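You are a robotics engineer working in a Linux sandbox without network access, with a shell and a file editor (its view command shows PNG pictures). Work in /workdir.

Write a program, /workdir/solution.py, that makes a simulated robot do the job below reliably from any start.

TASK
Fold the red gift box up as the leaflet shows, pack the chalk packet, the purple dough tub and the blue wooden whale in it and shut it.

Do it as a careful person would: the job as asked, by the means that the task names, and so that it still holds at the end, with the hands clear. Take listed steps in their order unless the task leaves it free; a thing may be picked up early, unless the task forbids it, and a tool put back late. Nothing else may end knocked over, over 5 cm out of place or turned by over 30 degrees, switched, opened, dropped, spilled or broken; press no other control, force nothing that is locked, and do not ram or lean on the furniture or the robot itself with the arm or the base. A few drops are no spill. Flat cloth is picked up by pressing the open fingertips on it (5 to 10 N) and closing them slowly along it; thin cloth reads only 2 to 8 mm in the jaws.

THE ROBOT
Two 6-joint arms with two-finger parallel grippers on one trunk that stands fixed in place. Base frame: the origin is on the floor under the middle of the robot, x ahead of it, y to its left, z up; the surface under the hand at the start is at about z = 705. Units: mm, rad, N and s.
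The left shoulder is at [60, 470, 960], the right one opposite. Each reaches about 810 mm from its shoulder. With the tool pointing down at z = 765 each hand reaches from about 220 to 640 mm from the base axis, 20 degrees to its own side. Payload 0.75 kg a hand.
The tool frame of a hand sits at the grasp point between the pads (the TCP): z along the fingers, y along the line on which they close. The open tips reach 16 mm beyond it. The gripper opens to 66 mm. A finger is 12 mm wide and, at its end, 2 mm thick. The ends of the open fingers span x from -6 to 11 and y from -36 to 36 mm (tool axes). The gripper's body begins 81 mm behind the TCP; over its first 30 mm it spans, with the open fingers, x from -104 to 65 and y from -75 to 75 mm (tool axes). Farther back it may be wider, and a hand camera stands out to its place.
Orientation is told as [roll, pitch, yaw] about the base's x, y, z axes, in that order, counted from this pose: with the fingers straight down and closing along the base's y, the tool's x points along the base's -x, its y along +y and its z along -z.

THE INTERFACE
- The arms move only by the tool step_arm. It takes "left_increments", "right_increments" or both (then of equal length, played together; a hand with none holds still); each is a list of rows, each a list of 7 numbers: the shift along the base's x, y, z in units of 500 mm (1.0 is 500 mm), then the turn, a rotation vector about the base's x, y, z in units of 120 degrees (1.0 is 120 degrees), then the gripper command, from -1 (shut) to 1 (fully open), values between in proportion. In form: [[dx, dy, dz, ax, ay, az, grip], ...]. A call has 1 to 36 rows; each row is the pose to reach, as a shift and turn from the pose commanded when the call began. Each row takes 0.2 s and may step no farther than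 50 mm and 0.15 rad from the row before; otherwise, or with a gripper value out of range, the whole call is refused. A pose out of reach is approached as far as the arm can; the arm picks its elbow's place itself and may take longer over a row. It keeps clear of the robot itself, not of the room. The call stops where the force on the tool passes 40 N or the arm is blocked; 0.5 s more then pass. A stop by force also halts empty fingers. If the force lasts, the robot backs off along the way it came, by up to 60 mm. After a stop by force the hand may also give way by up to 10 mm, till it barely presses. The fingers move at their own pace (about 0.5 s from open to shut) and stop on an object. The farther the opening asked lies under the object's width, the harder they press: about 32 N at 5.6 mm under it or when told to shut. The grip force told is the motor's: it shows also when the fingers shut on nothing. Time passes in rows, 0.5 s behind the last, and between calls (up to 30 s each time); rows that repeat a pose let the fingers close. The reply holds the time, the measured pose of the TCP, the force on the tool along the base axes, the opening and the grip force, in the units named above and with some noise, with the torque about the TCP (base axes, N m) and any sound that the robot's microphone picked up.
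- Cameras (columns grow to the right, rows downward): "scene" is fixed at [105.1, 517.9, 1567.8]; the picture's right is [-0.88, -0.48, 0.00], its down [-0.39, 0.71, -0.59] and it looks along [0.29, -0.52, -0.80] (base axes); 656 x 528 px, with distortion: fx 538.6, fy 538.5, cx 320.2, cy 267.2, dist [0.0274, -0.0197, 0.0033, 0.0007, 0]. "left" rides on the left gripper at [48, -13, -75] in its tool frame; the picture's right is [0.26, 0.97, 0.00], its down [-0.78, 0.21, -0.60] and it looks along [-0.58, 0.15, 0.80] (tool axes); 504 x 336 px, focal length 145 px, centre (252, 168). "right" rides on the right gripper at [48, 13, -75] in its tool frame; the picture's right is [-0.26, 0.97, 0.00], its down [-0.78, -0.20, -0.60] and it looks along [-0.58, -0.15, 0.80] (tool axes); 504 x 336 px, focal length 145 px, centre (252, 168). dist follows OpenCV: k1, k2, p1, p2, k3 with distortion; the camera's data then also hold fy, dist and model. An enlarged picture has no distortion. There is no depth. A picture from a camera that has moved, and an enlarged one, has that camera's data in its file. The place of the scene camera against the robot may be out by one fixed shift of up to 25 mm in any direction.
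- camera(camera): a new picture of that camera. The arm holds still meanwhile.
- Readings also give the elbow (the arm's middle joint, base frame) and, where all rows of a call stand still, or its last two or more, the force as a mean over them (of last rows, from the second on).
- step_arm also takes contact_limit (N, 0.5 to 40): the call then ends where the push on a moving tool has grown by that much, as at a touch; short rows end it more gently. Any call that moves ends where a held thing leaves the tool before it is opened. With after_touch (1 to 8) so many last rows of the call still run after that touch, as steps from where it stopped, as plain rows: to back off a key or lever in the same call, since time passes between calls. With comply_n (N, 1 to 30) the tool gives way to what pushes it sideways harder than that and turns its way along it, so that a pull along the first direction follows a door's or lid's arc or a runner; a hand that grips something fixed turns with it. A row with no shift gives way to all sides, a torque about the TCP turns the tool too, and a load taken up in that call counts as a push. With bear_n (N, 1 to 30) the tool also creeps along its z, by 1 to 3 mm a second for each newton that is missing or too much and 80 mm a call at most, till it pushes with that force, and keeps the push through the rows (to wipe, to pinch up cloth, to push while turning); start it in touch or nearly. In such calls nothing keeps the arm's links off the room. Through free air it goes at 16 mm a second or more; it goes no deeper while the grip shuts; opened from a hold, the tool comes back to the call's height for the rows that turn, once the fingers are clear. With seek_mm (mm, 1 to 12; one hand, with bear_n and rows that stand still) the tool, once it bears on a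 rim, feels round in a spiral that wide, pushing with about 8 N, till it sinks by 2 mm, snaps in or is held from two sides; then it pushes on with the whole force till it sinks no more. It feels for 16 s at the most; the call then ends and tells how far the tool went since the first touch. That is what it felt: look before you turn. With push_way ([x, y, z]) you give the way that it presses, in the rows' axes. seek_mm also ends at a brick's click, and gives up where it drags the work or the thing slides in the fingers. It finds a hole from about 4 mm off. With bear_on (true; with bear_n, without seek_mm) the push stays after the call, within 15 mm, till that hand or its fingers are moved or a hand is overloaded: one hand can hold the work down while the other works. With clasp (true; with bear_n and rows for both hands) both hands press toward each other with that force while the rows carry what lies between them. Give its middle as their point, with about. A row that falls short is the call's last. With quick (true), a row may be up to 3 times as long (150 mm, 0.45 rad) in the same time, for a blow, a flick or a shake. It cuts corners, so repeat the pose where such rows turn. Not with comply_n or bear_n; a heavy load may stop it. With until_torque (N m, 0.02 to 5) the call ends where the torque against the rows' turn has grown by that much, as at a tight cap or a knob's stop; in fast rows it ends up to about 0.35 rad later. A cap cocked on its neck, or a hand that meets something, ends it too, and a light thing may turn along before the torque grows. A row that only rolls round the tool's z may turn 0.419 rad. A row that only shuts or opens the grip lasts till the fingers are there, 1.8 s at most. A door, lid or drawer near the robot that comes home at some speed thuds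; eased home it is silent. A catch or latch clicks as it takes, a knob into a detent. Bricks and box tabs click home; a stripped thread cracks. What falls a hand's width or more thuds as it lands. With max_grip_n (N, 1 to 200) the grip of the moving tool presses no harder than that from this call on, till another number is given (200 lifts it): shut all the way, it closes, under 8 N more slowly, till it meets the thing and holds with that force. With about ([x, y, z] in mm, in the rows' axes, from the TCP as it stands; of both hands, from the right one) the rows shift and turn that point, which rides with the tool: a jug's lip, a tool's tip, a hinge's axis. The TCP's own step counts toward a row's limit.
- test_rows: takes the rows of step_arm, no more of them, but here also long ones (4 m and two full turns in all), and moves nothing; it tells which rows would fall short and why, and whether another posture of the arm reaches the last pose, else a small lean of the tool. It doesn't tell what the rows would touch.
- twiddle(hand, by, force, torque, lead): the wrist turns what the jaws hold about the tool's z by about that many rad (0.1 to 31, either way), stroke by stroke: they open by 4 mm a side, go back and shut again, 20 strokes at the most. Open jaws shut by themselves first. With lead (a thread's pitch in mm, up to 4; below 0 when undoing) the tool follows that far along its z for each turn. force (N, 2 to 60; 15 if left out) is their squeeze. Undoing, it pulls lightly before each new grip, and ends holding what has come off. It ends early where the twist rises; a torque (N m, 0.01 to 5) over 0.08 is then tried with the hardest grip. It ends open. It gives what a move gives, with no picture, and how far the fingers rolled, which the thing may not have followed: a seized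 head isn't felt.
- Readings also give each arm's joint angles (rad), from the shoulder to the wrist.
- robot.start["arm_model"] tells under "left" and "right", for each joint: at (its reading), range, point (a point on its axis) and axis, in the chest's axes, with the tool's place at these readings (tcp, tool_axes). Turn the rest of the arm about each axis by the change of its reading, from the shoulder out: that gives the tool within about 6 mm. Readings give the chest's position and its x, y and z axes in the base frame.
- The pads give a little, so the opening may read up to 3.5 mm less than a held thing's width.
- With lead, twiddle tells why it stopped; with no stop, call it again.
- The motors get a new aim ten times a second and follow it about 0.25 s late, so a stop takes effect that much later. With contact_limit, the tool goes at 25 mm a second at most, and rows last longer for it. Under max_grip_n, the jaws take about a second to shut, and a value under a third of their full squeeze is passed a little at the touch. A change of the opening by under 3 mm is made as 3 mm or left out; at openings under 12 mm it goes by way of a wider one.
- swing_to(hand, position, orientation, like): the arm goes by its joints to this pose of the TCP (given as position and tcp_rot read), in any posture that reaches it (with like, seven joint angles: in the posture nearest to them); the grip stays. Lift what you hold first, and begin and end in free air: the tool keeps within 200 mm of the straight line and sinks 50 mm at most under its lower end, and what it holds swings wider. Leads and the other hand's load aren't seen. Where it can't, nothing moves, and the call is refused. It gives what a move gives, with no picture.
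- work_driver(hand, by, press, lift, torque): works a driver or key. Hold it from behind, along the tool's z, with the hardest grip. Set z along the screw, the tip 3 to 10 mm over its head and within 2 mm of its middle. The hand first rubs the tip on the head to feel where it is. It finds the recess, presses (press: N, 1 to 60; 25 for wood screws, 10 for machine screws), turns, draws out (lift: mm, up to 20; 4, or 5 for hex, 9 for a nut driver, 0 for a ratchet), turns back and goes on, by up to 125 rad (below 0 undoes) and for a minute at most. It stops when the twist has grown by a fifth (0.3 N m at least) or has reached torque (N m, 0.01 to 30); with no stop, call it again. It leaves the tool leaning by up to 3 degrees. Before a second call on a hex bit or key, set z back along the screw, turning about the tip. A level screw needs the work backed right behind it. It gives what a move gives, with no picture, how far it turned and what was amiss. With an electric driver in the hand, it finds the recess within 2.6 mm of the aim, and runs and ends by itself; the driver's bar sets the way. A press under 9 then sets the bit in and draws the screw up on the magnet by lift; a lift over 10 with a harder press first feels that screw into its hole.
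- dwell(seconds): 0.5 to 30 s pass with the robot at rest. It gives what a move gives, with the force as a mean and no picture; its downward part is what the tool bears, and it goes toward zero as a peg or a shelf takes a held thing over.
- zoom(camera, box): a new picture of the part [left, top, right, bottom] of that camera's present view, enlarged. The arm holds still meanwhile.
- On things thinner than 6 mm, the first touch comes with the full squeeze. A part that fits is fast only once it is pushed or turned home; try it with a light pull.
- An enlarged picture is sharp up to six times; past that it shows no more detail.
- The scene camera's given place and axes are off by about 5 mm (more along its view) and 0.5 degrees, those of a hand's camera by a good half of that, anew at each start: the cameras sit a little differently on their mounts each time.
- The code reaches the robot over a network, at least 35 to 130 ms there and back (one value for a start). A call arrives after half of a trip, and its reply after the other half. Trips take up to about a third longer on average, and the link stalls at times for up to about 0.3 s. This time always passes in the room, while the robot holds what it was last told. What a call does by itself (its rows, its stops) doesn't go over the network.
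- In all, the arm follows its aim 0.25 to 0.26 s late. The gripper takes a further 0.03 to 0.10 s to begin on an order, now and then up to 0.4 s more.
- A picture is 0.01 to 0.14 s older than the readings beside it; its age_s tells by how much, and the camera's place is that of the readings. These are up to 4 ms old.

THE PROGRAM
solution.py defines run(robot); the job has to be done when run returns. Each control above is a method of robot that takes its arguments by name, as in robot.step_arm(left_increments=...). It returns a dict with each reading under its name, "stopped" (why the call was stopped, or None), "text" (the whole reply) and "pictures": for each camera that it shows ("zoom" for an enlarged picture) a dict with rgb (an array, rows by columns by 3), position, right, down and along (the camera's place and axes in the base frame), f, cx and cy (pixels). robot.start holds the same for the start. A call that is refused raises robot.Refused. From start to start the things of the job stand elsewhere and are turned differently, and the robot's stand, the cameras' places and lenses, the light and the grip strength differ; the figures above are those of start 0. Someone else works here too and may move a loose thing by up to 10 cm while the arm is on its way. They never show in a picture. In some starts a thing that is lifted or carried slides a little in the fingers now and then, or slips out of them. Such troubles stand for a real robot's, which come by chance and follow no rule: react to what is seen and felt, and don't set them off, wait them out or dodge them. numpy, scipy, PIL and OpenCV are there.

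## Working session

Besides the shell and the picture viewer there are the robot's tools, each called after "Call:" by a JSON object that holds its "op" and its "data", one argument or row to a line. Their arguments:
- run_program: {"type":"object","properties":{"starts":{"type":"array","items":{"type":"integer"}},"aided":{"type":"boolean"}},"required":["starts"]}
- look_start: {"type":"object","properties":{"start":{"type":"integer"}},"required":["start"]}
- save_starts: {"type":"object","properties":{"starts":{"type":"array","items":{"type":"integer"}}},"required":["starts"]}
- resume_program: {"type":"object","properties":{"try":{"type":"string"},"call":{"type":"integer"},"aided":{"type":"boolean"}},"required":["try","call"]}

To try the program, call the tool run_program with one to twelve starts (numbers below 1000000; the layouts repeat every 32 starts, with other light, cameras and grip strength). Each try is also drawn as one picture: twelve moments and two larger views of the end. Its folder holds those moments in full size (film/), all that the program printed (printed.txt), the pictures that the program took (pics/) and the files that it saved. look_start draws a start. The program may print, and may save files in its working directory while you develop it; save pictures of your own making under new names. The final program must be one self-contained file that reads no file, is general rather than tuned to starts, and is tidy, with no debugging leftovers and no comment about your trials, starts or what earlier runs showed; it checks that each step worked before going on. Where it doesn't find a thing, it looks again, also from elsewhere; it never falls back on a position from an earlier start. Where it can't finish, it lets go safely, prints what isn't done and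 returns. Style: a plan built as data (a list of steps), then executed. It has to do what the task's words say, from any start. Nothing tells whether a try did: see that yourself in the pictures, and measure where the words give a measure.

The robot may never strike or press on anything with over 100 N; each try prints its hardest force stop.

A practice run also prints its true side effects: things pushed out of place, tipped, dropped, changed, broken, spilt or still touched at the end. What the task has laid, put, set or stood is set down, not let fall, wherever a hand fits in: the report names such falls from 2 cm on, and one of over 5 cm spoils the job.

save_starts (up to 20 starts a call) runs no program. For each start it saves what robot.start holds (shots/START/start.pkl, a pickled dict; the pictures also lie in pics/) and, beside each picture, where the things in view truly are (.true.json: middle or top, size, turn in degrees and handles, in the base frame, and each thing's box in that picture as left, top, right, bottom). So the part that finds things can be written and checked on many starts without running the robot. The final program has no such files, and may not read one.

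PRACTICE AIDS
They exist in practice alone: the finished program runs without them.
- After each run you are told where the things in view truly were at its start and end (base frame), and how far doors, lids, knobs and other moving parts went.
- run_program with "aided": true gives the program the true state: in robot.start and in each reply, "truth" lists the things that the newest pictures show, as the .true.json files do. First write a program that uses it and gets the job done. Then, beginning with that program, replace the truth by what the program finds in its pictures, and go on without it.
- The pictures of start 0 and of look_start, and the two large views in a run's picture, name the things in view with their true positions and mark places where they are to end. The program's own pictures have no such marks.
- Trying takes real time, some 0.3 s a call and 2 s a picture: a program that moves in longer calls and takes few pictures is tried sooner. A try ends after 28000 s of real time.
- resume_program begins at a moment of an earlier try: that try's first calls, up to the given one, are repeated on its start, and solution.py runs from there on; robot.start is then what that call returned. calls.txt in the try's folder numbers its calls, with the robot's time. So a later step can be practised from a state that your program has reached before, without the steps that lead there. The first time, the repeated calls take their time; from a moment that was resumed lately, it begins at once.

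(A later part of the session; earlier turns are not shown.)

```bash
cd /workdir; cat src/j_pack.py src/k_shut.py src/f_fold.py
```

```text
# ---------------------------------------------------------------- packing

PRESENTS = CHALK, TUB, WHALE


def about_z(degrees):
    return Rotation.from_euler('z', np.reshape(degrees, (-1, 1)), degrees=True).as_matrix().reshape(*np.shape(degrees), 3, 3)


def grasps_of(present):
    """Poses of the hand on a present, in the present's own axes, and how awkward each of them is."""
    poses, costs = [], []
    for flip, lean, roll in product((0, 180), (0, 18, -18, 35, -35), (0, 8, -8)):
        axes = turn(Z, flip) @ turn(Y, lean) @ turn(X, roll) @ DOWN
        height = 6 + 4 * abs(sind(lean)) + present.width / 2 * abs(sind(roll))
        poses.append(((present.grip_at, 0, height) - TIP * axes[:, 2], axes))
        costs.append(abs(lean) / 150 + abs(roll) / 20)
    return *stacked(poses), np.array(costs)


def holding(spots, p, r):
    """The poses of a hand with the grasp (p, r) on a present at spots (x, y, z, yaw)."""
    turns = about_z(spots[..., 3])
    return spots[..., :3] + (turns @ p[..., None])[..., 0], turns @ r


def way_between(source, target, height):
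    """Spots from a source up to a height, across, and down to a target."""
    change = target - source
    change[..., 3] = wrap(change[..., 3])
    way = source[..., None, :] + change[..., None, :] * np.array([0, 0, 0.25, 0.5, 0.75, 1, 1])[:, None]
    way[..., 1:-1, 2] = TABLE + height
    return way


class Pack(Step):
    """Put a present in its place in the box; if no hand reaches both, the right hand first sets it down for the left."""

    tries, GRIP, OVER_TRAY, OVER_WALL = 6, 9, 46, 68

    def __init__(self, present, slot, yaw):
        self.present, self.slot, self.yaw = present, slot, yaw
        self.name = f'pack the {present.name}'

    def slots(self, box):
        return np.array([(*box.at(*self.slot, CARD), box.yaw + self.yaw + half) for half in (0, 180)])

    def poses(self, box, flip):
        p, r, _ = grasps_of(self.present)
        pose = holding(self.slots(box)[int(flip > 0)], p[0], r[0])
        return [raised(pose, self.OVER_WALL), pose]

    def eases(self, job, places, which):
        """The lid must not stand between the box and the tray, and a spot that both hands reach should stay free."""
        points, eases = self.free_spots(job)
        free = job.box.distance(places.seen_from(points[:12] + 30 * Z, which)) > 80
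        return np.minimum(super().eases(job, places, which),
                          np.minimum(0.9 + 2 * cosd(places.all[which, 2]), np.max(free * eases[:12], 1, initial=0.1)))

    def beyond(self, job):
        """How far the present lies outside the part of the floor that the lid's flaps leave free."""
        corners = job.box.local(self.present.corners(*job.places[self.present.name]))[:, :2]
        return np.maximum((-79, -61) - corners, corners - (79, 74)).max()

    def done(self, job):
        return self.beyond(job) <= 0

    def will_do(self, job):
        return self.beyond(job) < 10

    def rate(self, job, hand, sources, targets, height):
        """How easily a hand takes the present from each source to each target with each grasp."""
        p, r, costs = grasps_of(self.present)
        p, r = holding(way_between(sources[:, None, None], targets[:, None], height), p[:, None], r[:, None])
        fingers = on_hand(FINGERS - np.sign(FINGERS) * Y * (OPEN - self.present.width - 8) / 2, p, r)
        body = on_hand(BODY, p, r)
        gaps = [job.room.clearance(body) / 25, job.box.distance(body) / 12, 0.4 + job.box.distance(fingers) / 12]
        gaps += [0.3 + other.distance(fingers, *job.places[other.name]) / 15 for other in PRESENTS if other is not self.present]
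        return np.min([np.minimum(hand.arm.margins(p, r) / 0.2, 1), *[gap.min((-1, -2)) for gap in gaps]], 0) - costs

    def free_spots(self, job):
        """Spots on the table or in the tray where only the box may be in the way, and how easily both hands reach them."""
        room, points = job.room, level_grid(np.array([400, 0, TABLE]), 200, 20).reshape(-1, 3)
        free = room.in_tray(points, -52) | (room.clearance(points + 15 * Z) > 50) & (points[:, 0] > room.front + 50)
        for other in PRESENTS:
            free &= (other is self.present) | (other.distance(points, *job.places[other.name]) > 55)
        points = points[free]
        eases = (720 - np.hypot(points[:, 0] - job.left.arm.shoulder[0], np.abs(points[:, 1]) + job.left.arm.shoulder[1])) / 60
        return points[np.argsort(-eases)], -np.sort(-eases)

    def halfway_spots(self, job):
        points = self.free_spots(job)[0]
        points = points[job.box.distance(points + 30 * Z) > 70]
        return np.array([(*job.on_ground(point), yaw) for point in points[:12:2] for yaw in range(0, 360, 30)])

    def choose(self, job):
        """The hand, grasp, source and target of the next carry, and its height."""
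        place, yaw = job.places[self.present.name]
        sources = np.array([(*place, yaw + more) for more in (range(0, 180, 30) if self.present is TUB else (0,))])
        slots, spots = self.slots(job.box), self.halfway_spots(job)
        options = [(hand, slots, self.OVER_WALL, self.rate(job, hand, sources, slots, self.OVER_WALL)) for hand in (job.left, job.right)]
        if max(option[3].max() for option in options) < 0.5 and len(spots):
            onward = self.rate(job, job.left, spots, slots, self.OVER_WALL).max((1, 2))[:, None]
            first = self.rate(job, job.right, sources, spots, self.OVER_TRAY)
            options.append((job.right, spots, self.OVER_TRAY, 0.8 * np.minimum(first, onward) + 0.1 * (first + onward) - 0.15))
        hand, targets, height, eases = max(options, key=lambda option: option[3].max())
        source, target, grasp = np.unravel_index(eases.argmax(), eases.shape)
        if eases.max() < -0.7:
            raise Failed('it lies where no hand can take it')
        return hand, [part[grasp] for part in grasps_of(self.present)[:2]], sources[source], targets[target], height

    def pick(self, job, hand, grasp, spot):
        """Close in on the present by sight and grip it. Gives the spot where it was."""
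        present = self.present
        job.make_way_for(hand)
        job.approach(hand, hand.arm.pulled_in(raised(holding(spot, *grasp), 110)))
        for _ in range(2):
            seen = present.find(hand.view(spot[:3] + block((-75, 75), (-75, 75), 0, 20)), spot[:3], 24)
            turned = seen and (seen[1] - spot[3] + present.symmetry / 2) % present.symmetry - present.symmetry / 2
            if not seen or abs(turned) > 30:
                raise Failed(f'the {present.name} is not where it was')
            spot = np.r_[seen[0], spot[3] + turned * (present is not TUB)]
            hand.fly(raised(holding(spot, *grasp), 38), within=1.5)
        if hand.move(holding(spot, *grasp), step=4, contact_limit=16) and hand.pose()[0][2] > holding(spot, *grasp)[0][2] + 6:
            raise Failed('the hand met something on its way down')
        hand.grip(self.GRIP)
        if abs(hand.gap - present.width) > 8:
            raise Failed(f'the hand has missed the {present.name}')
        return spot

    def perform(self, job, variant):
        present = self.present
        job.find(present)
        if self.done(job):
            return
        hand, grasp, source, target, height = self.choose(job)
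        way = list(zip(*holding(way_between(self.pick(job, hand, grasp, source), target, height), *grasp)))
        stopped = hand.move(*way[1:-1], (None,), step=14, swivel=0.07, carrying=True) or \
            hand.move(raised(way[-1], 14), step=6, carrying=True)
        job.places[present.name] = job.on_ground(fingertips(hand.pose())), target[3]
        if stopped or hand.gap < present.width - 10:
            raise Failed(f'the {present.name} has not come along')
        hand.move(raised(way[-1], -2), step=1.5, contact_limit=9)
        hand.move(jaws(hand.pose(), hand.gap + 9), (None,), (None,))
        hand.move(raised(hand.goal, 75), step=12)
        job.find(present)
        job.park(job.right)
# ---------------------------------------------------------------- shutting

class Shut(Step):
    """The left hand swings the lid over and presses it home; the right one steadies the box and then steers the flap into it."""

    name, variants, moving = 'shut the lid', list(product((0, 180), (0, 30, -30))), offspring('lid')
    # The bends of the back wall and the lid, and the lean of the left hand.
    OVER = [(60, 12, 62), (75, 14, 62), (88, 17, 58), (89, 40, 50), (89, 58, 45)]
    HOME = [(88, 85, 36), (89, 89, 30), (90, 91, 28)]
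    # The right fingertip's e and h from the front crease, and its lean.
    STEADY, RISE = [(22, 70, 42), (20, 42, 42), (CARD + 3, 42, 42)], [(26, 55, 45), (30, 135, 55), (14, 135, 55)]
    # The left hand's course as above, with the right fingertip's e and h.
    STEER = [(89, 58, 45, 14, 135), (89, 58, 45, -10, 110), (88, 64, 45, -14, 96), (87, 70, 45, -17, 82),
             (87, 75, 45, -20, 72), (87, 79, 43, -21, 68), (87, 82, 42, -12, 68)]
    # The bends of the back wall, the lid and its flap when shut, and when more and more open.
    STATES = [dict(zip(('back wall', 'lid', 'lid flap'), bends))
              for bends in ((88, 92, 88), (86, 82, 92), (85, 73, 85), (82, 64, 75), (78, 57, 75), (70, 45, 75),
                            (52, 52, 80))]

    def __init__(self):
        self.misses, self.shut = 0, False

    def on_lid(self, box, flip, wall, lid, lean):
        back = box.section('back wall')
        axes = tool(heading(back.out) + flip, heading(back.out), lean)
        return back.point(*lid_point(wall, lid, 105)) - (TIP + 2) * axes[:, 2], axes, 40

    def in_front(self, box, slant, e, h, lean=55):
        front = box.section('front wall')
        axes = tool(heading(front.out) + slant + 180, heading(front.out) + slant, lean)
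        return front.point(e, h) - TIP * axes[:, 2], axes, 0

    def swing_over(self, box, flip):
        """The left hand's way from behind the lid, as it stands, till the wings are in the box."""
        wall, lid = box.bends['back wall'], box.bends['lid']
        ahead = [at for at in self.OVER[:-1] if sum(at[:2]) > wall + lid] + self.OVER[-1:]
        first = self.on_lid(box, flip, wall, lid, ahead[0][2])
        clear = (25 + 40 * max(0, cosd(wall + lid))) * box.axes[:, 1] + 25 * max(0, -cosd(wall + lid)) * Z
        return [shifted(first, clear), first, *[self.on_lid(box, flip, *at) for at in ahead]]

    def tracks(self, job, variant):
        flip, slant = variant
        return {job.left: self.swing_over(job.box, flip) + [self.on_lid(job.box, flip, *self.HOME[-1])],
                job.right: [self.in_front(job.box, slant, *at) for at in self.STEADY + self.RISE + [self.STEER[-2][3:]]]}

    def done(self, job):
        return self.shut

    def perform(self, job, variant):
        (flip, slant), left, right = variant, job.left, job.right
        behind, over = partial(self.on_lid, job.box, flip), self.swing_over(job.box, flip)
        job.park(left)
        job.look_before(right, self.in_front(job.box, slant, *self.STEADY[-1]))
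        in_front = partial(self.in_front, job.box, slant)
        right.fly(*[in_front(*at) for at in self.STEADY], within=1.5)
        job.approach(left, over[0])
        left.move(*over[1:], (None,), step=5)
        right.move(*[in_front(*at) for at in self.RISE], step=8)
        rows = between_rows(self.STEER, 6) - (0, 0, 0, 3 * self.misses, 0)
        stopped = play_together({left: [behind(*row[:3]) for row in rows], right: [in_front(*row[3:]) for row in rows]},
                                contact_limit=16)
        right.move(in_front(20, 85), in_front(28, 150), step=8)
        if not stopped:
            left.move(*[behind(*at) for at in self.HOME], (None,), (None,), step=2, contact_limit=12)
            for _ in range(3):
                job.session.call('dwell', seconds=30)       # creases that are held lose some of their spring
        left.move(raised(shifted(left.goal, 20 * job.box.axes[:, 1]), 110), step=8)
        job.park(right)
        self.misses += 1
        self.inspect(job)

    def inspect(self, job):
        """See from the side, by its outline, how far the lid stands open."""
        middle = job.box.at(0, 0, 60)
        slants = [(job.box.yaw + side, lean) for lean in (45, 35) for side in (180, 0, -135, -45, -90, 135, 45)]
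        job.look_at(job.left, middle, (0, 90, 180, -90), 320, slants)
        bends, share = job.tell_apart(job.left.view(middle + block((-150, 150), (-150, 150), -60, 90)), self.STATES, 4)
        self.shut = job.surveyed = bends is self.STATES[0] and share > 0.85

# ---------------------------------------------------------------- folding

TAPER = 0.093       # the pads lean apart behind their tips by this much per mm
SQUARE = -1.5       # roll at which one tip is on the card and the other just over the table
FLUSH = -2.4        # roll at which both touch
FULL_ROLL = 47.0
SLIDES = 42.0       # a flap bent this much more than the roll slides up the pad
PIN = 21.0          # force that pins the card (N)


def set_after(peak):
    """The bend that a crease keeps once it has been bent this far."""
    return max(0.0, 0.6 * (peak - 17))


class Flap:
    """A panel seen along its crease. A narrow strip between two creases may come before it and takes half the bend."""

    def __init__(self, length, strip=0.0):
        self.length, self.strip = length, strip

    def point(self, bend, share=1.0):
        """The point of its outer face at this share of its length."""
        along, normal = np.array([cosd(bend), sind(bend)]), np.array([sind(bend), -cosd(bend)])
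        root = self.strip * np.array([cosd(bend / 2), sind(bend / 2)]) + (0, CARD / 2)
        return root + share * self.length * along + CARD / 2 * normal

    def jaw_gap(self, bend, roll, anchor):
        """The gap at which the outer finger meets it while the inner one stands at anchor."""
        across, up = np.array([cosd(roll), sind(roll)]), np.array([-sind(roll), cosd(roll)])
        edge, normal = self.point(bend) - (anchor, CARD), np.array([sind(bend), -cosd(bend)])
        return edge @ (across - TAPER * up) if bend < roll + 85 else (edge @ normal) / (across @ normal)

    def course(self, bend, most, inmost):
        """Where the inner finger stands, and the (bend, roll) by which the outer one lifts it as far as it can.

        A low flap's edge sticks on the pad and rises with the roll; a steep one slides and can be shut in the jaws."""
        e, h = self.point(bend)
        anchor = max(inmost, e - TAPER * h - OPEN + 4)
        roll = FLUSH if bend < 6 else SQUARE
        held_at, course = (self.point(bend) - (anchor, CARD)) @ (-sind(roll), cosd(roll)), [(bend, roll)]
        while bend - roll < SLIDES and roll < FULL_ROLL and bend < most:
            bend += 3
            edge = self.point(bend) - (anchor, CARD)
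            roll = min(FULL_ROLL, heading(edge) - math.degrees(math.asin(held_at / np.linalg.norm(edge))))
            course.append((bend, roll))
        while bend - roll >= SLIDES and bend < most:
            bend = min(most, bend + 5)
            roll = min(roll + 3.5, FULL_ROLL, heading(self.point(bend, 0.75) - (anchor, CARD)))
            course.append((bend, roll))
        return anchor, course


def ear_poses(box, name, flip, most=140):
    """One finger stands inside the corner, where it backs the side, and the other sweeps the ear round against it."""
    side, _, out, _ = PANELS[name]
    inward, ahead = -box.axes @ PANELS[side][2], box.axes @ out
    anchor = np.array([17.0, -30.0])
    foot = box.at(PANELS[side][1][0], PANELS[name][1][1], CARD) + anchor[0] * inward + anchor[1] * ahead
    splay, swings = min(0, box.bends[name]) - 10, np.arange(25, 75)
    corners = anchor + (OPEN + 4) * np.c_[-sind(swings), cosd(swings)] + 19 * np.c_[cosd(swings), sind(swings)]
    clear = corners @ (-cosd(splay), sind(splay)) > 50 * cosd(box.bends[side]) + 4
    first = swings[np.argmax(clear)] if clear.any() else swings[-1]
    tips = [anchor + OPEN * np.array([-sind(first), cosd(first)])]
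    for bend in np.linspace(0, most, 15):
        radius = 28 + 4 * bend / 140
        tips.append(radius * np.array([sind(bend), cosd(bend)]) + CARD / 2 * np.array([-cosd(bend), sind(bend)]))
    return [Section(foot, unit(u * inward + v * ahead), box.axes[:, 2], flip).pose(0, 0, 3.5, min(OPEN, math.hypot(u, v)))
            for u, v in tips - anchor]


def tuck_poses(box, name, flip, most=121):
    """One finger stands on the back wall, and the other draws the ear in toward it."""
    side, _, out, _ = PANELS[name]
    inward, ahead = -box.axes @ PANELS[side][2], box.axes @ out
    anchor = np.array([72.0, 25.0])
    foot = box.at(PANELS[side][1][0], PANELS[name][1][1], CARD) + anchor[0] * inward + anchor[1] * ahead
    tips = [40 * np.array([sind(bend), cosd(bend)]) for bend in np.linspace(22, most, 14)]
    return [Section(foot, unit(u * inward + v * ahead), box.axes[:, 2], flip).pose(0, 0, 5, math.hypot(u, v))
            for u, v in tips - anchor]
```

```bash
cd /workdir; cat dev.py odd.sh brief.sh mk.sh full.py x_peak.py; grep -n "== mark 2[01]" -A60 runs/156_start147/log.txt | cut -c1-260 | tail -70
```

```text
# ---- development harness
import pickle, os, sys
np.set_printoptions(precision=1,suppress=True,linewidth=200)
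_LOG=[]
def log(*a):
    if not _LOG: _LOG.append(open('log.txt','w'))
    print(*a,file=_LOG[0],flush=True)
class _P(pickle.Pickler):
    def persistent_id(s,o):
        if isinstance(o,type) and o.__module__==Session.__module__: return o.__name__
        if o is DEV.get('robot',0): return 'ROBOT'
class _U(pickle.Unpickler):
    def persistent_load(s,n): return DEV['robot'] if n=='ROBOT' else globals()[n]
DEV={'truth':{},'fresh':set(),'calls':0}
def _note(r):
    if r.get('truth'): DEV['fresh']=set()
    for t in r.get('truth',[]) or []:
        k=t['name'].replace('red gift box','').strip() or 'box';DEV['truth'][k]=t;DEV['fresh'].add(k)
_call0=Session.call
def _call(s,name,**kw):
    DEV['calls']+=1
    r=_call0(s,name,**kw);_note(r)
    if 'left_position' in r:
        s.last={k:v for k,v in r.items() if k not in('pictures','truth')}
        extra=[l for l in r['text'].split('\n') if not re.match(r'(time|(left|right)(_position|_tcp_rot|_ft_force|_wrist_torque|_finger_gap|_gripper_force|_joint|_elbow|_mean force| joints)|chest|stopped|truth|stops so far)',l) and l.strip()]
        st=r['stopped'] and r['stopped'].replace('the force on the tool ','').split('(the read')[0].replace('the commanded pose is now the measured one','C=M').replace('(left hand): ','').replace('stopped in ','')
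        if extra or (st and 'as much as' not in st): log('  call',DEV['calls'],name,st,extra or '')
    return r
Session.call=_call
def mark(job,tag=''):
    os.makedirs('st',exist_ok=True)
    if job.room is not None and job.room.clear.dtype!='f4': job.room.clear=job.room.clear.astype('f4')
    room,job.room=job.room,None
    if room is not None and not os.path.exists('st/room.pkl'): _P(open('st/room.pkl','wb')).dump(room)
    _P(open('st/%d.pkl'%DEV['calls'],'wb')).dump((job,{k:v for k,v in DEV.items() if k!='robot'}));job.room=room;log('== mark',DEV['calls'],tag)
def restore(robot,f):
    DEV['robot']=robot;job,d=_U(open('/workdir/runs/'+f+'.pkl','rb')).load();DEV.update(d);_note(robot.start)
    for h in(job.left,job.right): h.arm.__dict__.setdefault('extra',np.zeros((2,6)))
    job.room=_U(open('/workdir/runs/'+f.split('/')[0]+'/st/room.pkl','rb')).load();return job
def begin(robot): DEV['robot']=robot;_note(robot.start)
def truebox():
    truth=DEV['truth'];b=truth['box'];c=np.array(b['centre'])
    M={'back wall':(0,76.6),'front wall':(0,-76.6),'right side':(91.5,0),'left side':(-91.5,0)}
    F={'lid':(0,127.6),'lid flap':(0,270.7),'right lid wing':(87,199.3),'left lid wing':(-87,199.3)}
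    if all(abs(truth[k]['now'])<2 for k in('lid','back wall') if k in truth): M.update(F)
    A=[(0,0)];B=[c[:2]]
    for k,v in M.items():
        if k in DEV['fresh']: A+=[v];B+=[truth[k]['pivot'][:2]]
    A=np.array(A)@[1,1j];B=np.array(B)@[1,1j]
    r=np.sum((B-B.mean())*np.conj(A-A.mean()))+5000*np.exp(1j*np.radians(b['yaw']));r/=abs(r);t=B.mean()-r*A.mean()
    return Box([t.real,t.imag,705],turn(Z,np.degrees(np.angle(r))),{k:truth[k]['now'] for k in PANELS if k in truth})
def short(k): return ''.join(w[0] for w in k.split())
def tstate():
    T=DEV['truth'];b=T['box']
    return ' '.join('%s=%.0f'%(short(k),t['now']) for k,t in sorted(T.items()) if k in PANELS and k in DEV['fresh'] and abs(t['now'])>0.9)+' @%d,%d,%d y%d t%d'%(*b['centre'],b['yaw'],b['tilt'])+('' if 'box' in DEV['fresh'] else ' STALE')
_fit0=fit_box
def fit_box(*a):
    r=_fit0(*a);DEV['share']=r[2];return r
_refit0=Job.refit
def _refit(j,box,cam,spread,least):
    before=dict(j.doubts);prior=j.box;ok=_refit0(j,box,cam,spread,least);kind='S' if spread[0]>3 else 'l'
    os.makedirs('looks',exist_ok=True);T=truebox() if 'box' in DEV['truth'] else None
    pickle.dump(dict(cam={k:v for k,v in cam.items() if k!='red'},truth=T and T.__dict__,fresh=set(DEV['fresh']),prior=prior.__dict__,doubts=before,kind=kind,got=j.box.__dict__),open('looks/%03d.pkl'%DEV['calls'],'wb'))
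    b=j.box;out=[]
    for k in PANELS:
        t=T.bends[k] if T and k in DEV['fresh'] else None
        if before.get(k,0)>6.5 or t is not None and abs(t-b.bends[k])>5: out.append('%s=%.0f/%s'%(short(k),b.bends[k],'?' if t is None else '%.0f'%t))
    log(' ',kind,DEV['calls'],'%.2f'%DEV['share'],'' if ok else 'REJECT','%d,%d/%d'%(*b.origin[:2],b.yaw),T and (b.origin-T.origin).round().astype(int),*out,('TILT %d'%DEV['truth']['box']['tilt'] if T and DEV['truth']['box']['tilt']>2 else ''))
    return ok
Job.refit=_refit
_room0=Job.make_room
def _room(j,step,later):
    try: v=_room0(j,step,later)
    except Failed as e: log(' ROOM',e);raise
    P=Places(j.box,j.room,False);log(' try',v,'ease %.1f'%step.eases(j,P,[P.here]).max(),*(np.round(step.course(j.box)[1])[[0,-1],0] if isinstance(step,Crease) else ()));return v
Job.make_room=_room
_move0=Job.move_box
def _move(j,route): log(' move',route[0].round(),route[-1].round(),len(route));return _move0(j,route)
Job.move_box=_move
_go0=Job.let_go
def _go(j): log(' MISHAP',DEV['calls'],sys.exc_info()[1],'g%.1f,%.1f'%(j.left.gap,j.right.gap));_go0(j)
Job.let_go=_go
def work(j,first=0,last=None):
    plan=make_plan(DEV.setdefault("box0",j.box))
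    for i in range(first,last or len(plan)):
        mark(j,'%d %s t%d'%(i,plan[i].name,j.session.last['time']))
        try: j.carry_out(plan[i],plan[i+1:])
        except Failed as e: log('FAILED',e);break
    else: mark(j,'end')
    if 'box' in DEV['truth']: log(tstate())
_choose0=Pack.choose
def _choose(s,j):
    r=_choose0(s,j);z=r[1][1][:,2];log(' carry',r[0].name,'lean %.0f roll %.0f'%(np.degrees(np.arcsin(z[0])),np.degrees(np.arcsin(z[1]))),r[2].round(),r[3].round());return r
Pack.choose=_choose
_pf0=Present.find
def _pf(s,cam,centre,reach,allowed=None):
    r=_pf0(s,cam,centre,reach,allowed);t=DEV['truth'].get(s.name) if s.name in DEV['fresh'] else None
    if reach>30 or not r: log('  f',DEV['calls'],short(s.name),reach,r and (r[0][:2].round(),round(r[1])),t and ((np.array(t['centre'])-(r[0] if r else 0)).round(),round(t['yaw']),round(t['tilt'])))
    return r
Present.find=_pf
_insp0=Shut.inspect
def _insp(s,j):
    global fit_box
    keep,got=fit_box,[]
    def spy(box,cam,*a): r=keep(box,cam,*a);got.append((r[2],cam));return r
    prior=j.box;fit_box=spy
    try: _insp0(s,j)
    finally: fit_box=keep
    T=truebox() if 'box' in DEV['truth'] else None;os.makedirs('looks',exist_ok=True)
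    pickle.dump(dict(cam={k:v for k,v in got[0][1].items() if k!='red'},truth=T and T.__dict__,prior=prior.__dict__,got=j.box.__dict__,kind='I'),open('looks/I%03d.pkl'%DEV['calls'],'wb'))
    log(' inspect',DEV['calls'],*['%.2f'%g[0] for g in got],s.shut,T and tstate())
Shut.inspect=_insp
_tell0=Job.tell_apart
def _tell(s,cam,states,doubt):
    r=_tell0(s,cam,states,doubt);log(' told',states.index(r[0]),'%.2f'%r[1],'box' in DEV['truth'] and tstate());return r
Job.tell_apart=_tell
_mis0=misfit
def misfit(box,cam):
    r=_mis0(box,cam);DEV.setdefault('mis',[]).append(round(float(r),2));return r
_lo0=lift_off
def lift_off(j,ways):
    for i,way in enumerate(ways):
        DEV['mis']=[];_lo0(j,[way]);m=DEV['mis'];s=DEV['share'];ok=s>0.75 or s>0.35 and m[0]<=m[1];T=DEV['truth'].get('box')
        up=T and 'box' in DEV['fresh'] and T['centre'][2]>712
        if s<0.8 or i or up: log('  off',DEV['calls'],i,'%.2f'%s,m,'' if ok else 'HANGS',T and 'z%d t%d'%(T['centre'][2],T['tilt']))
        if ok: return
_plant0=plant
def plant(hand,pose,*a):
    _plant0(hand,pose,*a);m=np.hypot(*(hand.pose()[0]-pose[0])[:2])
    if m>4: log('  miss %.0f'%m)
#!/bin/bash
# odd.sh RUN : only the steps in which something unusual happened
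./brief.sh $1 | sed 's/{off [^}]*} //g; s/{told 0[^}]*} //g; s/ ~//g; s/{pk[^}]*} //g; s/{miss [4-7]} //g; s/\[[0-9]* \[.the left wrist[^]]*\]\] //g; s/{inspect [0-9]* \([0-9.]* [0-9.]*\)[^}]* \(True\|False\)[^}]*}/{insp \1 \2}/g' | awk '/^####/||/ end /||/MISHAP|FAILED|REJ|TILT|thud| N\]|told|False|PRINTED|reach|leant|f-/||gsub(/\|/,"|")>5||gsub(/>/,">")>2' | cut -c1-${2:-300}
#!/bin/bash
# brief.sh RUN [from] : one line a step, with the panel's estimate/truth after each look
python3 - "$@" <<'P'
import sys,glob,re
for d in sorted(glob.glob('/workdir/runs/%s*'%sys.argv[1])):
    print('####',d.split('/')[-1]);out=[];key=None;first=int(sys.argv[2]) if len(sys.argv)>2 else 0;on=first==0
    for l in open(d+'/log.txt'):
        l=re.sub(r' +',' ',l.strip())
        m=re.match(r'== mark (\d+) (\d+) (.*) t(\d+)',l)
        if m:
            on=int(m[2])>=first;name=m[3].replace('fold the ','');key=''.join(w[0] for w in name.split());keys=[key]+(['iw'] if key=='wt' else [])
            if m[3].startswith('roll') or m[3].startswith('click'): keys=['fw','wt','iw']
            if on: out.append('\n%s@%s %s:'%(m[2],m[1],key[:5]))
        elif not on or key is None:
            if on and ('FAIL' in l or 'REJ' in l): out.append(l[:60])
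        elif re.match(r'[Sl] \d',l):
            t=l.split();v=[x.split('=')[1] if len(keys)==1 else x for x in t if x.split('=')[0] in keys]
            if 'REJECT' in l: out.append('REJ'+t[0]+t[2])
            elif t[0]=='S': out.append(','.join(v) or '.')
            if 'TILT' in l: out.append('TILT')
        elif l.startswith('try'): out.append('|'+re.sub(r'try (.*) ease (\S+).*',r'e\2',l))
        elif l.startswith('move'): out.append('>'+','.join(re.findall(r'-?\d+',l.split('] [')[1])[:3]))
        elif l.startswith('call'):
            out.append('~' if 'left the tool' in l else '['+re.sub(r'call (\d+) \w+ (None )?',r'\1 ',l).replace('passed its limit at ','')[:70]+']')
        elif l.startswith('f '): out.append('f' if 'None' not in l.split('(')[0] else 'f-')
        elif l.startswith('carry'): out.append(' '.join(l.split()[1:6]))
        elif l.startswith('== mark'): out.append('\n'+l[8:])
        elif re.match(r'\d+ s[tw] tips',l): pass
        elif 'None' not in l: out.append('{'+l[:170]+'}')
    print(' '.join(out).replace(' \n','\n').strip())
    p=[l for l in open(d+'/printed.txt').read().splitlines() if l.strip()]
    if p: print('PRINTED',p[-3:])
P
#!/bin/bash
cd /workdir; cat src/[a-x]_*.py dev.py "$@" > solution.py; python3 -m py_compile solution.py
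python3 chk.py solution.py
def run(robot):
    begin(robot);j=Job(robot)
    try: j.look_round()
    except Failed as e: log('FAILED',e);return
    work(j)
    j.let_go();j.park(j.left)
_lsb1=let_spring_back
def let_spring_back(j,sec,*a):
    T=DEV['truth']
    if 'wall top' in T and np.linalg.norm(sec.origin-j.box.section('wall top').origin)<3:
        log('  pk %.0f,%.0f g%.0f r%.0f'%(T['wall top']['now'],T['inner wall']['now'],j.left.gap,sec.inner_tip(j.left)[2]))
    _lsb1(j,sec,*a)
40:== mark 213 3 fold the right front ear t500
41- try 1 ease 2.3
42-  l 216 0.87  457,367/157 [ 2 -2  0] rfe=0/-15 rbe=0/-15 
43-  off 224 0 0.70 [0.09, 0.19]  z706 t0
44-  S 229 0.94  445,361/160 [ 0 -1 -2] rs=76/75 rfe=79/78 rbe=0/-15 
45-== mark 229 4 fold the left back ear t526
46- try -1 ease 1.9
47-  l 232 1.00  451,363/160 [6 1 1] rbe=0/-15 
48-  S 248 0.92  456,367/162 [ 6 -2  0] rbe=-1/-15 ls=70/72 lbe=72/72 
49-== mark 248 5 fold the right back ear t555
50- try -1 ease 2.4
51-  l 251 0.99  454,364/162 [ 4 -4  0] rbe=-1/-15 
52-  call 256 step_arm row 3 the held thing left the tool; C=M 
53-  S 265 0.95  450,378/159 [ 6 -2  0] rs=77/76 rbe=80/80 
54-== mark 265 6 fold the inner wall t582
55- try 1 ease 1.6 0.0 54.0
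56-  l 268 1.00  446,379/159 [ 2 -1 -1] 
57-  S 283 0.98  442,380/159 [ 0  1 -2] iw=18/20 
58- try 1 ease 1.6 18.0 69.0
59-  l 286 1.00  443,379/159 [1 0 0] 
60-  S 304 0.99  445,380/159 [ 0  1 -1] iw=31/31 
61- try 1 ease 1.5 31.0 82.0
62-  l 307 1.00  446,380/159 [1 0 0] 
63-  S 320 0.98  443,379/159 [ 0  0 -1] iw=35/38 
64- try 1 ease 1.6 35.0 95.0
65-  l 323 1.00  444,378/159 [1 0 0] 
66-  S 337 0.98  440,376/159 [ 0  0 -1] iw=48/51 
67-== mark 337 7 fold the wall top t719
68- try 1 ease 2.6
69-  l 340 0.96  442,375/159 [1 0 0] 
70-  pk 50,65 g5 r16
71-  off 350 0 0.74 [0.09, 0.14]  z707 t0
72-  S 354 0.97  447,369/159 [ 5 -1  1] wt=32/? 
73- try 1 ease 2.5
74-  l 357 0.93  445,370/158 [ 2  0 -1] 
75-  pk 80,37 g4 r19
76-  off 369 0 0.78 []  z707 t0
77-  S 373 0.97  446,364/159 [ 5 -1  1] wt=34/? iw=49/42 
78- try 1 ease 2.5
79-  l 376 0.88  444,364/159 [ 2  0 -1] wt=33/42 iw=49/42 
80-  pk 87,31 g3 r21
81-  S 391 0.97  446,358/159 [ 5 -1  2] wt=43/? 
82- try 1 ease 0.8
83-  l 394 0.97  443,358/159 [ 2 -1 -1] 
84-  pk 93,52 g3 r48
85-  S 409 0.97  447,356/158 [5 0 2] wt=46/? 
86-== mark 409 8 fold the front wall t929
87- try 1 ease 2.2 1.0 55.0
88-  l 412 0.77  444,356/158 [ 2  0 -1] 
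89-  S 429 0.98  442,354/159 [ 0  0 -2] fw=20/17 wt=41/52 iw=49/42 
90- try 1 ease 2.3 21.0 78.0
91-  l 433 0.95  444,354/158 [ 2 -1 -2] wt=42/52 iw=49/42 
92-  S 447 0.99  440,345/158 [ 0  0 -2] fw=35/35 wt=43/52 iw=49/40 
93- try 1 ease 2.2 36.0 82.0
94-  l 451 0.98  441,343/158 [ 2 -2 -1] wt=41/52 iw=49/40 
95-  S 464 0.99  436,330/158 [ 0  0 -1] fw=46/46 wt=34/43 iw=49/40 lfe=68/75 
96-== mark 464 9 fold the left side t1057
97- try 1 ease 1.8 77.0 97.0
98-  l 468 0.99  439,329/158 [3 0 1] wt=34/43 iw=49/40 lfe=68/75 
99-  S 481 0.99  440,328/159 [ 3 -1 -1] wt=32/44 iw=49/40 ls=85/85 lfe=63/82 lbe=72/71 
100-== mark 481 10 fold the right side t1085
```

```bash
cd /workdir; sed -n '/== mark 907/,$p' runs/156_start147/log.txt | cut -c1-300; cat runs/156_start147/printed.txt | tail -32 | cut -c1-160; tail -12 runs/156_start147/calls.txt | cut -c1-200
```

```text
== mark 907 20 pack the blue wooden whale t1945
 try 1 ease 1.5
  f 912 bww 110 (array([ 357., -104.]), 260) (array([ 0., -4., 10.]), -99, 0)
 carry left lean 35 roll 0 [ 357. -104.  710.  260.] [501. 255. 708. 251.]
  f 921 bww 24 None (array([ 411., -115.,  720.]), -92, 0)
 MISHAP 921 the blue wooden whale is not where it was g66.0,65.7
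  S 926 0.98  473,230/71 [ 2 -3 -1] rs=84/89 
 try 1 ease 1.5
  f 931 bww 110 (array([ 411., -112.]), 266) (array([ 0., -3., 10.]), -92, 0)
 carry right lean 0 roll 0 [ 411. -112.  710.  266.] [360.  20. 705.  60.]
  f 957 bww 110 (array([361.,  17.]), 57) (array([-2.,  2., 10.]), 59, 0)
  S 961 0.97  473,229/71 [ 1 -3 -1] rs=84/89 
 try 1 ease 1.5
  f 965 bww 110 (array([360.,  17.]), 57) (array([-1.,  2., 10.]), 59, 0)
 carry left lean 0 roll 0 [360.  17. 705.  57.] [502. 255. 708. 251.]
  f 990 bww 110 (array([503., 254.]), 252) (array([-3.,  2., 10.]), -106, 0)
  S 994 0.98  473,229/71 [ 1 -4 -1] rs=84/89 
== mark 994 21 shut the lid t2075
 move [473. 229.  71.] [413. 169. 341.] 7
  l 998 0.83  477,232/71 [ 5 -1 -2] 
  S 1012 0.94  419,179/-16 [ 3 -2 -2] 
 try (0, -30) ease 1.2
  l 1017 0.88  419,183/-16 [3 1 0] 
 told 0 0.68 bw=49 fw=89 iw=91 lbe=90 lfe=90 llw=94 ls=91 l=44 lf=68 rlw=97 wt=88 @420,192,706 y-17 t0
 inspect 1036 0.68 0.58 0.26 0.22 0.24 0.20 0.25 False bw=49 fw=89 iw=91 lbe=90 lfe=90 llw=94 ls=91 l=44 lf=68 rlw=97 wt=88 @420,192,706 y-17 t0
  S 1039 0.66 REJECT 423,188/-17 [ 3 -4  0] l=92/44 lf=88/68 
  S 1042 0.61 REJECT 423,188/-17 [ 3 -4  0] l=92/44 lf=88/68 
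  S 1045 0.68  438,210/72 [18 19  8] l=96/44 lf=88/68 rs=79/89 ls=81/91 
 move [439. 211.  72.] [419. 171. 342.] 7
  l 1049 0.48 REJECT 438,210/72 [18 19  0] l=96/44 lf=88/68 rs=79/89 ls=81/91 
  S 1049 0.52  436,203/71 [16 12  0] bw=67/? l=89/44 lf=88/68 rs=79/89 rbe=90/? rlw=98/97 ls=80/91 lbe=90/? llw=97/94 
  S 1061 0.42 REJECT 418,170/-17 [27 -9  0] l=89/43 lf=88/68 rs=79/89 rbe=90/89 rlw=98/97 ls=80/91 lbe=90/90 llw=97/94 
  S 1064 0.47 REJECT 418,170/-17 [27 -9  0] l=89/43 lf=88/68 rs=79/? rbe=90/? rlw=98/97 ls=80/91 lbe=90/? llw=97/94 
  S 1067 0.64  425,157/-17 [ 34 -23   1] l=87/43 lf=88/68 rs=61/? rbe=83/? rlw=98/97 ls=70/91 lbe=90/90 llw=97/94 
 try (0, -30) ease 1.1
  l 1072 0.48 REJECT 425,157/-17 [ 34 -22   0] bw=63/48 l=87/43 lf=88/68 rs=61/89 rbe=83/89 rlw=98/97 lbe=90/? llw=97/94 
  S 1072 0.70  421,171/-17 [30 -9  3] bw=65/48 l=89/43 lf=83/68 rs=74/89 rbe=84/89 rlw=98/97 ls=69/? lbe=89/? llw=98/94 
 told 6 0.44 fw=89 iw=91 lfe=90 ls=91 l=43 lf=68 rbe=89 rfe=90 rlw=97 rs=92 wt=89 @420,171,706 y-130 t0
 inspect 1095 0.36 0.33 0.31 0.34 0.30 0.13 0.44 False fw=89 iw=91 lfe=90 ls=91 l=43 lf=68 rbe=89 rfe=90 rlw=97 rs=92 wt=89 @420,171,706 y-130 t0
  S 1098 0.39 REJECT 428,147/-40 [  8 -23   0] l=52/43 lf=80/68 rs=74/92 rbe=84/? rlw=98/97 lbe=89/? llw=98/94 
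  S 1101 0.53 REJECT 428,147/-40 [  8 -23   0] l=52/43 lf=80/68 rs=74/92 rbe=84/? rlw=98/97 lbe=89/? llw=98/94 
  S 1104 0.67  503,87/-39 [ 83 -84   0] l=54/43 lf=80/68 rs=71/92 rbe=84/? rlw=98/97 lbe=91/? llw=105/94 
 move [503.  87. -39.] [423. 167. -24.] 5
  l 1108 0.11 REJECT 503,87/-39 [ 83 -84   0] l=54/43 lf=80/68 rs=71/92 rbe=84/89 rlw=98/97 ls=64/91 lbe=91/? llw=105/94 
  S 1108 0.21 REJECT 503,87/-39 [ 83 -84   0] bw=54/? l=54/43 lf=80/68 rs=71/92 rbe=84/89 rlw=98/97 ls=64/91 lbe=91/? llw=105/94 
 ROOM the box is not where it was
 MISHAP 1108 the box is not where it was g0.0,66.0
  S 1114 0.51 REJECT 503,87/-39 [ 83 -84   0] bw=54/? l=54/43 lf=80/68 rs=71/92 rbe=84/89 rlw=98/97 ls=64/91 lbe=91/90 llw=105/94 
  S 1117 0.38 REJECT 503,87/-39 [ 83 -84   0] bw=54/? l=54/43 lf=80/68 rs=71/92 rbe=84/89 rlw=98/97 ls=64/? lbe=91/? llw=105/94 
  S 1120 0.71  471,146/139 [ 52 -24   1] bw=64/? l=29/43 lf=70/68 rs=36/92 rbe=81/89 rlw=102/97 ls=66/? lbe=91/? llw=104/94 
 move [472. 147. 140.] [412. 167. 320.] 13
  l 1124 0.65 REJECT 471,146/139 [ 52 -24   0] bw=64/37 l=29/43 lf=70/73 rs=36/92 rbe=81/89 rlw=102/97 ls=66/91 lbe=91/90 llw=104/94 
  S 1124 0.66  457,153/139 [ 38 -17   2] bw=64/37 l=29/43 lf=70/73 rs=35/92 rbe=81/89 rlw=102/97 ls=66/91 lbe=91/90 llw=104/94 
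  call 1125 step_arm None ['left hand out of reach, approached as far as the arm can: row 6 (row 6: joint 2 at its end (1 is at the shoulder); short by 12.0 mm and 0.0 rad)']
 ROOM the robot refused a move (row 18 steps farther than a row can; nothing moved)
 MISHAP 1129 the robot refused a move (row 18 steps farther than a row can; nothing moved) g38.0,66.0
FAILED the robot refused a move (row 18 steps farther than a row can; nothing moved)
bw=13 fw=89 iw=91 lbe=90 lfe=90 ls=91 rbe=89 rfe=90 rs=92 wt=88 @383,203,706 y-126 t0
 MISHAP 1130 None g38.0,66.0
           ~~~~~~~~~~~~^^
Refused: row 18 steps farther than a row can; nothing moved

The above exception was the direct cause of the following exception:

Traceback (most recent call last):
  File "solution.py", line 2299, in run
    j.let_go();j.park(j.left)
    ~~~~~~~~^^
  File "solution.py", line 2238, in _go
    def _go(j): log(' MISHAP',DEV['calls'],sys.exc_info()[1],'g%.1f,%.1f'%(j.left.gap,j.right.gap));_go0(j)
                                                                                                    ~~~~^^^
  File "solution.py", line 2105, in let_go
    hand.move(jaws(hand.pose(), min(OPEN, hand.gap + 20)), (None,), (None,), max_grip_n=200)
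    ~~~~~~~~~^^^^^^^^^^^^^^^^^^^^^^^^^^^^^^^^^^^^^^^^^^^^^^^^^^^^^^^^^^^^^^^^^^^^^^^^^^^^^^^
  File "solution.py", line 365, in move
    return self.play(self.path(waypoints, step, swivel), **options)
           ~~~~~~~~~^^^^^^^^^^^^^^^^^^^^^^^^^^^^^^^^^^^^^^^^^^^^^^^
  File "solution.py", line 345, in play
    stopped = self.session.call('step_arm', **{f'{self.name}_increments': increments}, **options)['stopped']
              ~~~~~~~~~~~~~~~~~^^^^^^^^^^^^^^^^^^^^^^^^^^^^^^^^^^^^^^^^^^^^^^^^^^^^^^^^^^^^^^^^^^
  File "solution.py", line 2179, in _call
    r=_call0(s,name,**kw);_note(r)
  File "solution.py", line 419, in call
    raise Failed(f'the robot refused a move ({why})') from why
<run_path>.Failed: the robot refused a move (row 18 steps farther than a row can; nothing moved)
1117 2372.2 s zoom
1118 2374.1 s swing_to
1119 2375.2 s dwell
1120 2375.2 s zoom
1121 2379.7 s swing_to
1122 2381.4 s step_arm
1123 2382.5 s dwell
1124 2382.5 s camera
1125 2384.6 s step_arm
1126 2385.7 s step_arm
1127 2387.5 s step_arm
1128 2390.4 s step_arm
```

View /workdir/runs/156_start147/film.png

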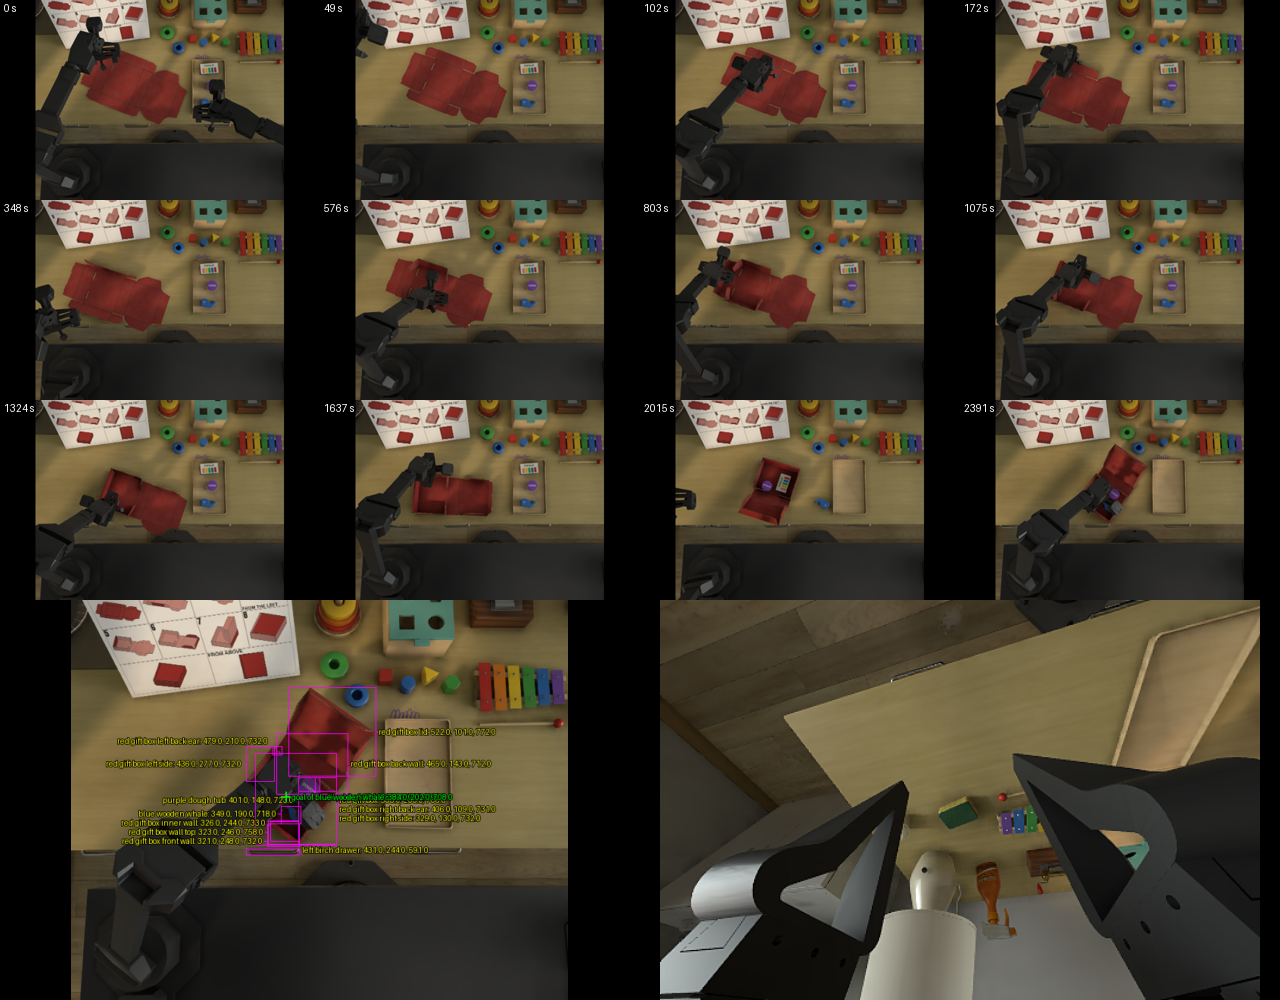

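```bash
cd /workdir; sed -n '1012,1040p' runs/156_start147/calls.txt | tr '\n' ';'; echo; grep -n "== mark .* 17 " -A12 runs/156_start147/log.txt | cut -c1-200; cat lib.py; sed -n '/== mark 997/,$p' runs/156_start155/log.txt | cut -c1-250; ls runs/156_start147/looks | tail -22 | tr '\n' ' '
```

```text
1012 2104.5 s zoom;1013 2106.8 s swing_to;1014 2108.9 s swing_to;1015 2110.5 s step_arm;1016 2111.5 s dwell;1017 2111.6 s camera;1018 2113.8 s step_arm;1019 2114.7 s step_arm;1020 2116.5 s swing_to;1021 2118.2 s step_arm;1022 2126.0 s step_arm;1023 2131.0 s step_arm;1024 2134.6 s step_arm;1025 2141.5 s step_arm;1026 2145.2 s step_arm;1027 2148.6 s step_arm;1028 2149.9 s step_arm;1029 2151.0 s step_arm;1030 2153.2 s swing_to;1031 2154.0 s step_arm;1032 2155.3 s step_arm;1033 2158.2 s swing_to;1034 2159.4 s step_arm;1035 2160.4 s dwell;1036 2160.4 s zoom;1037 2164.3 s swing_to;1038 2165.3 s dwell;1039 2165.4 s zoom;1040 2166.5 s swing_to;
150:== mark 714 17 fold the back wall t1621
151- move [451. 490. 176.] [411. 350. 176.] 8
152-  l 717 0.92  447,491/176 [3 1 0] wt=85/91 iw=95/88 
153-  S 729 0.93  406,351/175 [ 6 -1  1] wt=85/91 iw=95/88 
154- try ('left', 1, 0, 120) ease 0.6
155-  l 732 0.97  406,351/175 [6 0 0] wt=85/91 iw=95/88 
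156-  call 740 step_arm None ['the left wrist leant on something, up to 4 N']
157-  call 741 dwell None ['the left wrist leant on something, up to 4 N']
158-  call 742 step_arm None ['the left wrist leant on something, up to 5 N']
159-  S 754 0.95  397,233/175 [ 7 -1  2] bw=47/44 
160-== mark 754 18 pack the chalk packet t1717
161- move [397. 233. 176.] [477. 233. 431.] 8
162-  l 758 1.00  396,231/175 [ 6 -3  2] 
import sys,pickle
exec(open('solution.py').read())
class U(pickle.Unpickler):
    def persistent_load(s,n): return None if n=='ROBOT' else globals()[n]
def load(f):
    run=f.split('/')[0]
    j,d=U(open('runs/'+f+'.pkl','rb')).load();j.room=U(open('runs/'+run+'/st/room.pkl','rb')).load();DEV.update(d);j.left.most_push=27;return j
def roomimg(j,box=None):
    h=(j.room.clear<=0).sum(2)*7
    im=cv2.applyColorMap(np.clip(h,0,255).astype('u1'),cv2.COLORMAP_JET);im[h==0]=255
    im=cv2.resize(im,None,fx=3,fy=3,interpolation=0)
    for c in (box or j.box).corners():
        cv2.polylines(im,[(((c-j.room.corner)[:,1::-1])/7*3).astype('i4')],True,(0,0,200),1)
    return im[::-1,::-1].copy()
def look(run,n):
    d=pickle.load(open('runs/%s/looks/%s.pkl'%(run,n),'rb'));d['cam']['red']=redness(d['cam']['rgb'])
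    for k in('prior','got','truth'):
        if d[k]: b=Box(0,0);b.__dict__.update(d[k]);d[k]=b
    return d
def gam(a,g=.6): return ((a/255.)**g*255).astype('u1')[...,::-1].copy()
def draw(d,box=None,scale=1):
    im=cv2.resize(gam(d['cam']['rgb']),None,fx=scale,fy=scale)
    _,_,p,n,band=visible_edges(box or d['got'],d['cam'])
    for q,b in zip(p,band): cv2.circle(im,tuple((q*scale).astype(int)),1,(255,255,0) if b else(0,255,0),-1)
    return im
== mark 997 20 pack the blue wooden whale t2041
 try 1 ease 1.4
  f 1002 bww 110 (array([365., -75.]), 253) (array([-10.,  -2.,  10.]), -106, 0)
 carry left lean 35 roll 0 [365. -75. 710. 253.] [492. 281. 708. 256.]
  f 1013 bww 24 None (array([355., -77., 720.]), -106, 0)
 MISHAP 1013 the blue wooden whale is not where it was g65.5,66.0
  S 1018 0.98  465,253/76 [ 7  6 -2] wt=85/93 
 try 1 ease 1.4
  f 1023 bww 110 (array([365., -75.]), 253) (array([-10.,  -2.,  10.]), -106, 0)
 carry left lean 35 roll 0 [365. -75. 710. 253.] [492. 281. 708. 256.]
  f 1031 bww 24 None (array([355., -77., 720.]), -106, 0)
 MISHAP 1031 the blue wooden whale is not where it was g65.5,66.0
  S 1036 0.98  465,253/76 [ 7  5 -1] wt=85/93 
 try 1 ease 1.4
  f 1041 bww 110 (array([365., -75.]), 253) (array([-10.,  -2.,  10.]), -106, 0)
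 carry left lean 35 roll 0 [365. -75. 710. 253.] [491. 281. 708. 256.]
  f 1049 bww 24 None (array([355., -77., 720.]), -106, 0)
 MISHAP 1049 the blue wooden whale is not where it was g65.5,66.0
  S 1054 0.98  465,253/76 [ 7  5 -2] wt=85/93 
 try 1 ease 1.4
  f 1059 bww 110 (array([365., -75.]), 253) (array([-10.,  -2.,  10.]), -106, 0)
 carry left lean 35 roll 0 [365. -75. 710. 253.] [491. 281. 708. 256.]
  f 1067 bww 24 None (array([355., -77., 720.]), -106, 0)
 MISHAP 1067 the blue wooden whale is not where it was g65.5,66.0
  S 1072 0.98  465,253/76 [ 7  5 -2] wt=85/93 
 try 1 ease 1.4
  f 1077 bww 110 (array([365., -75.]), 253) (array([-10.,  -2.,  10.]), -106, 0)
 carry left lean 35 roll 0 [365. -75. 710. 253.] [491. 281. 708. 256.]
  f 1085 bww 24 None (array([355., -77., 720.]), -106, 0)
 MISHAP 1085 the blue wooden whale is not where it was g65.5,66.0
  S 1090 0.98  465,253/76 [ 7  5 -2] wt=85/93 
FAILED the blue wooden whale is not where it was
bw=44 lbe=93 llw=94 l=8 lf=69 rbe=88 rlw=98 rs=91 wt=93 @458,248,706 y76 t0
 MISHAP 1090 None g65.5,66.0
667.pkl 679.pkl 682.pkl 696.pkl 699.pkl 714.pkl 717.pkl 729.pkl 732.pkl 754.pkl 758.pkl 773.pkl 805.pkl 841.pkl 875.pkl 907.pkl 926.pkl 961.pkl 994.pkl 998.pkl I1036.pkl I1095.pkl 
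```

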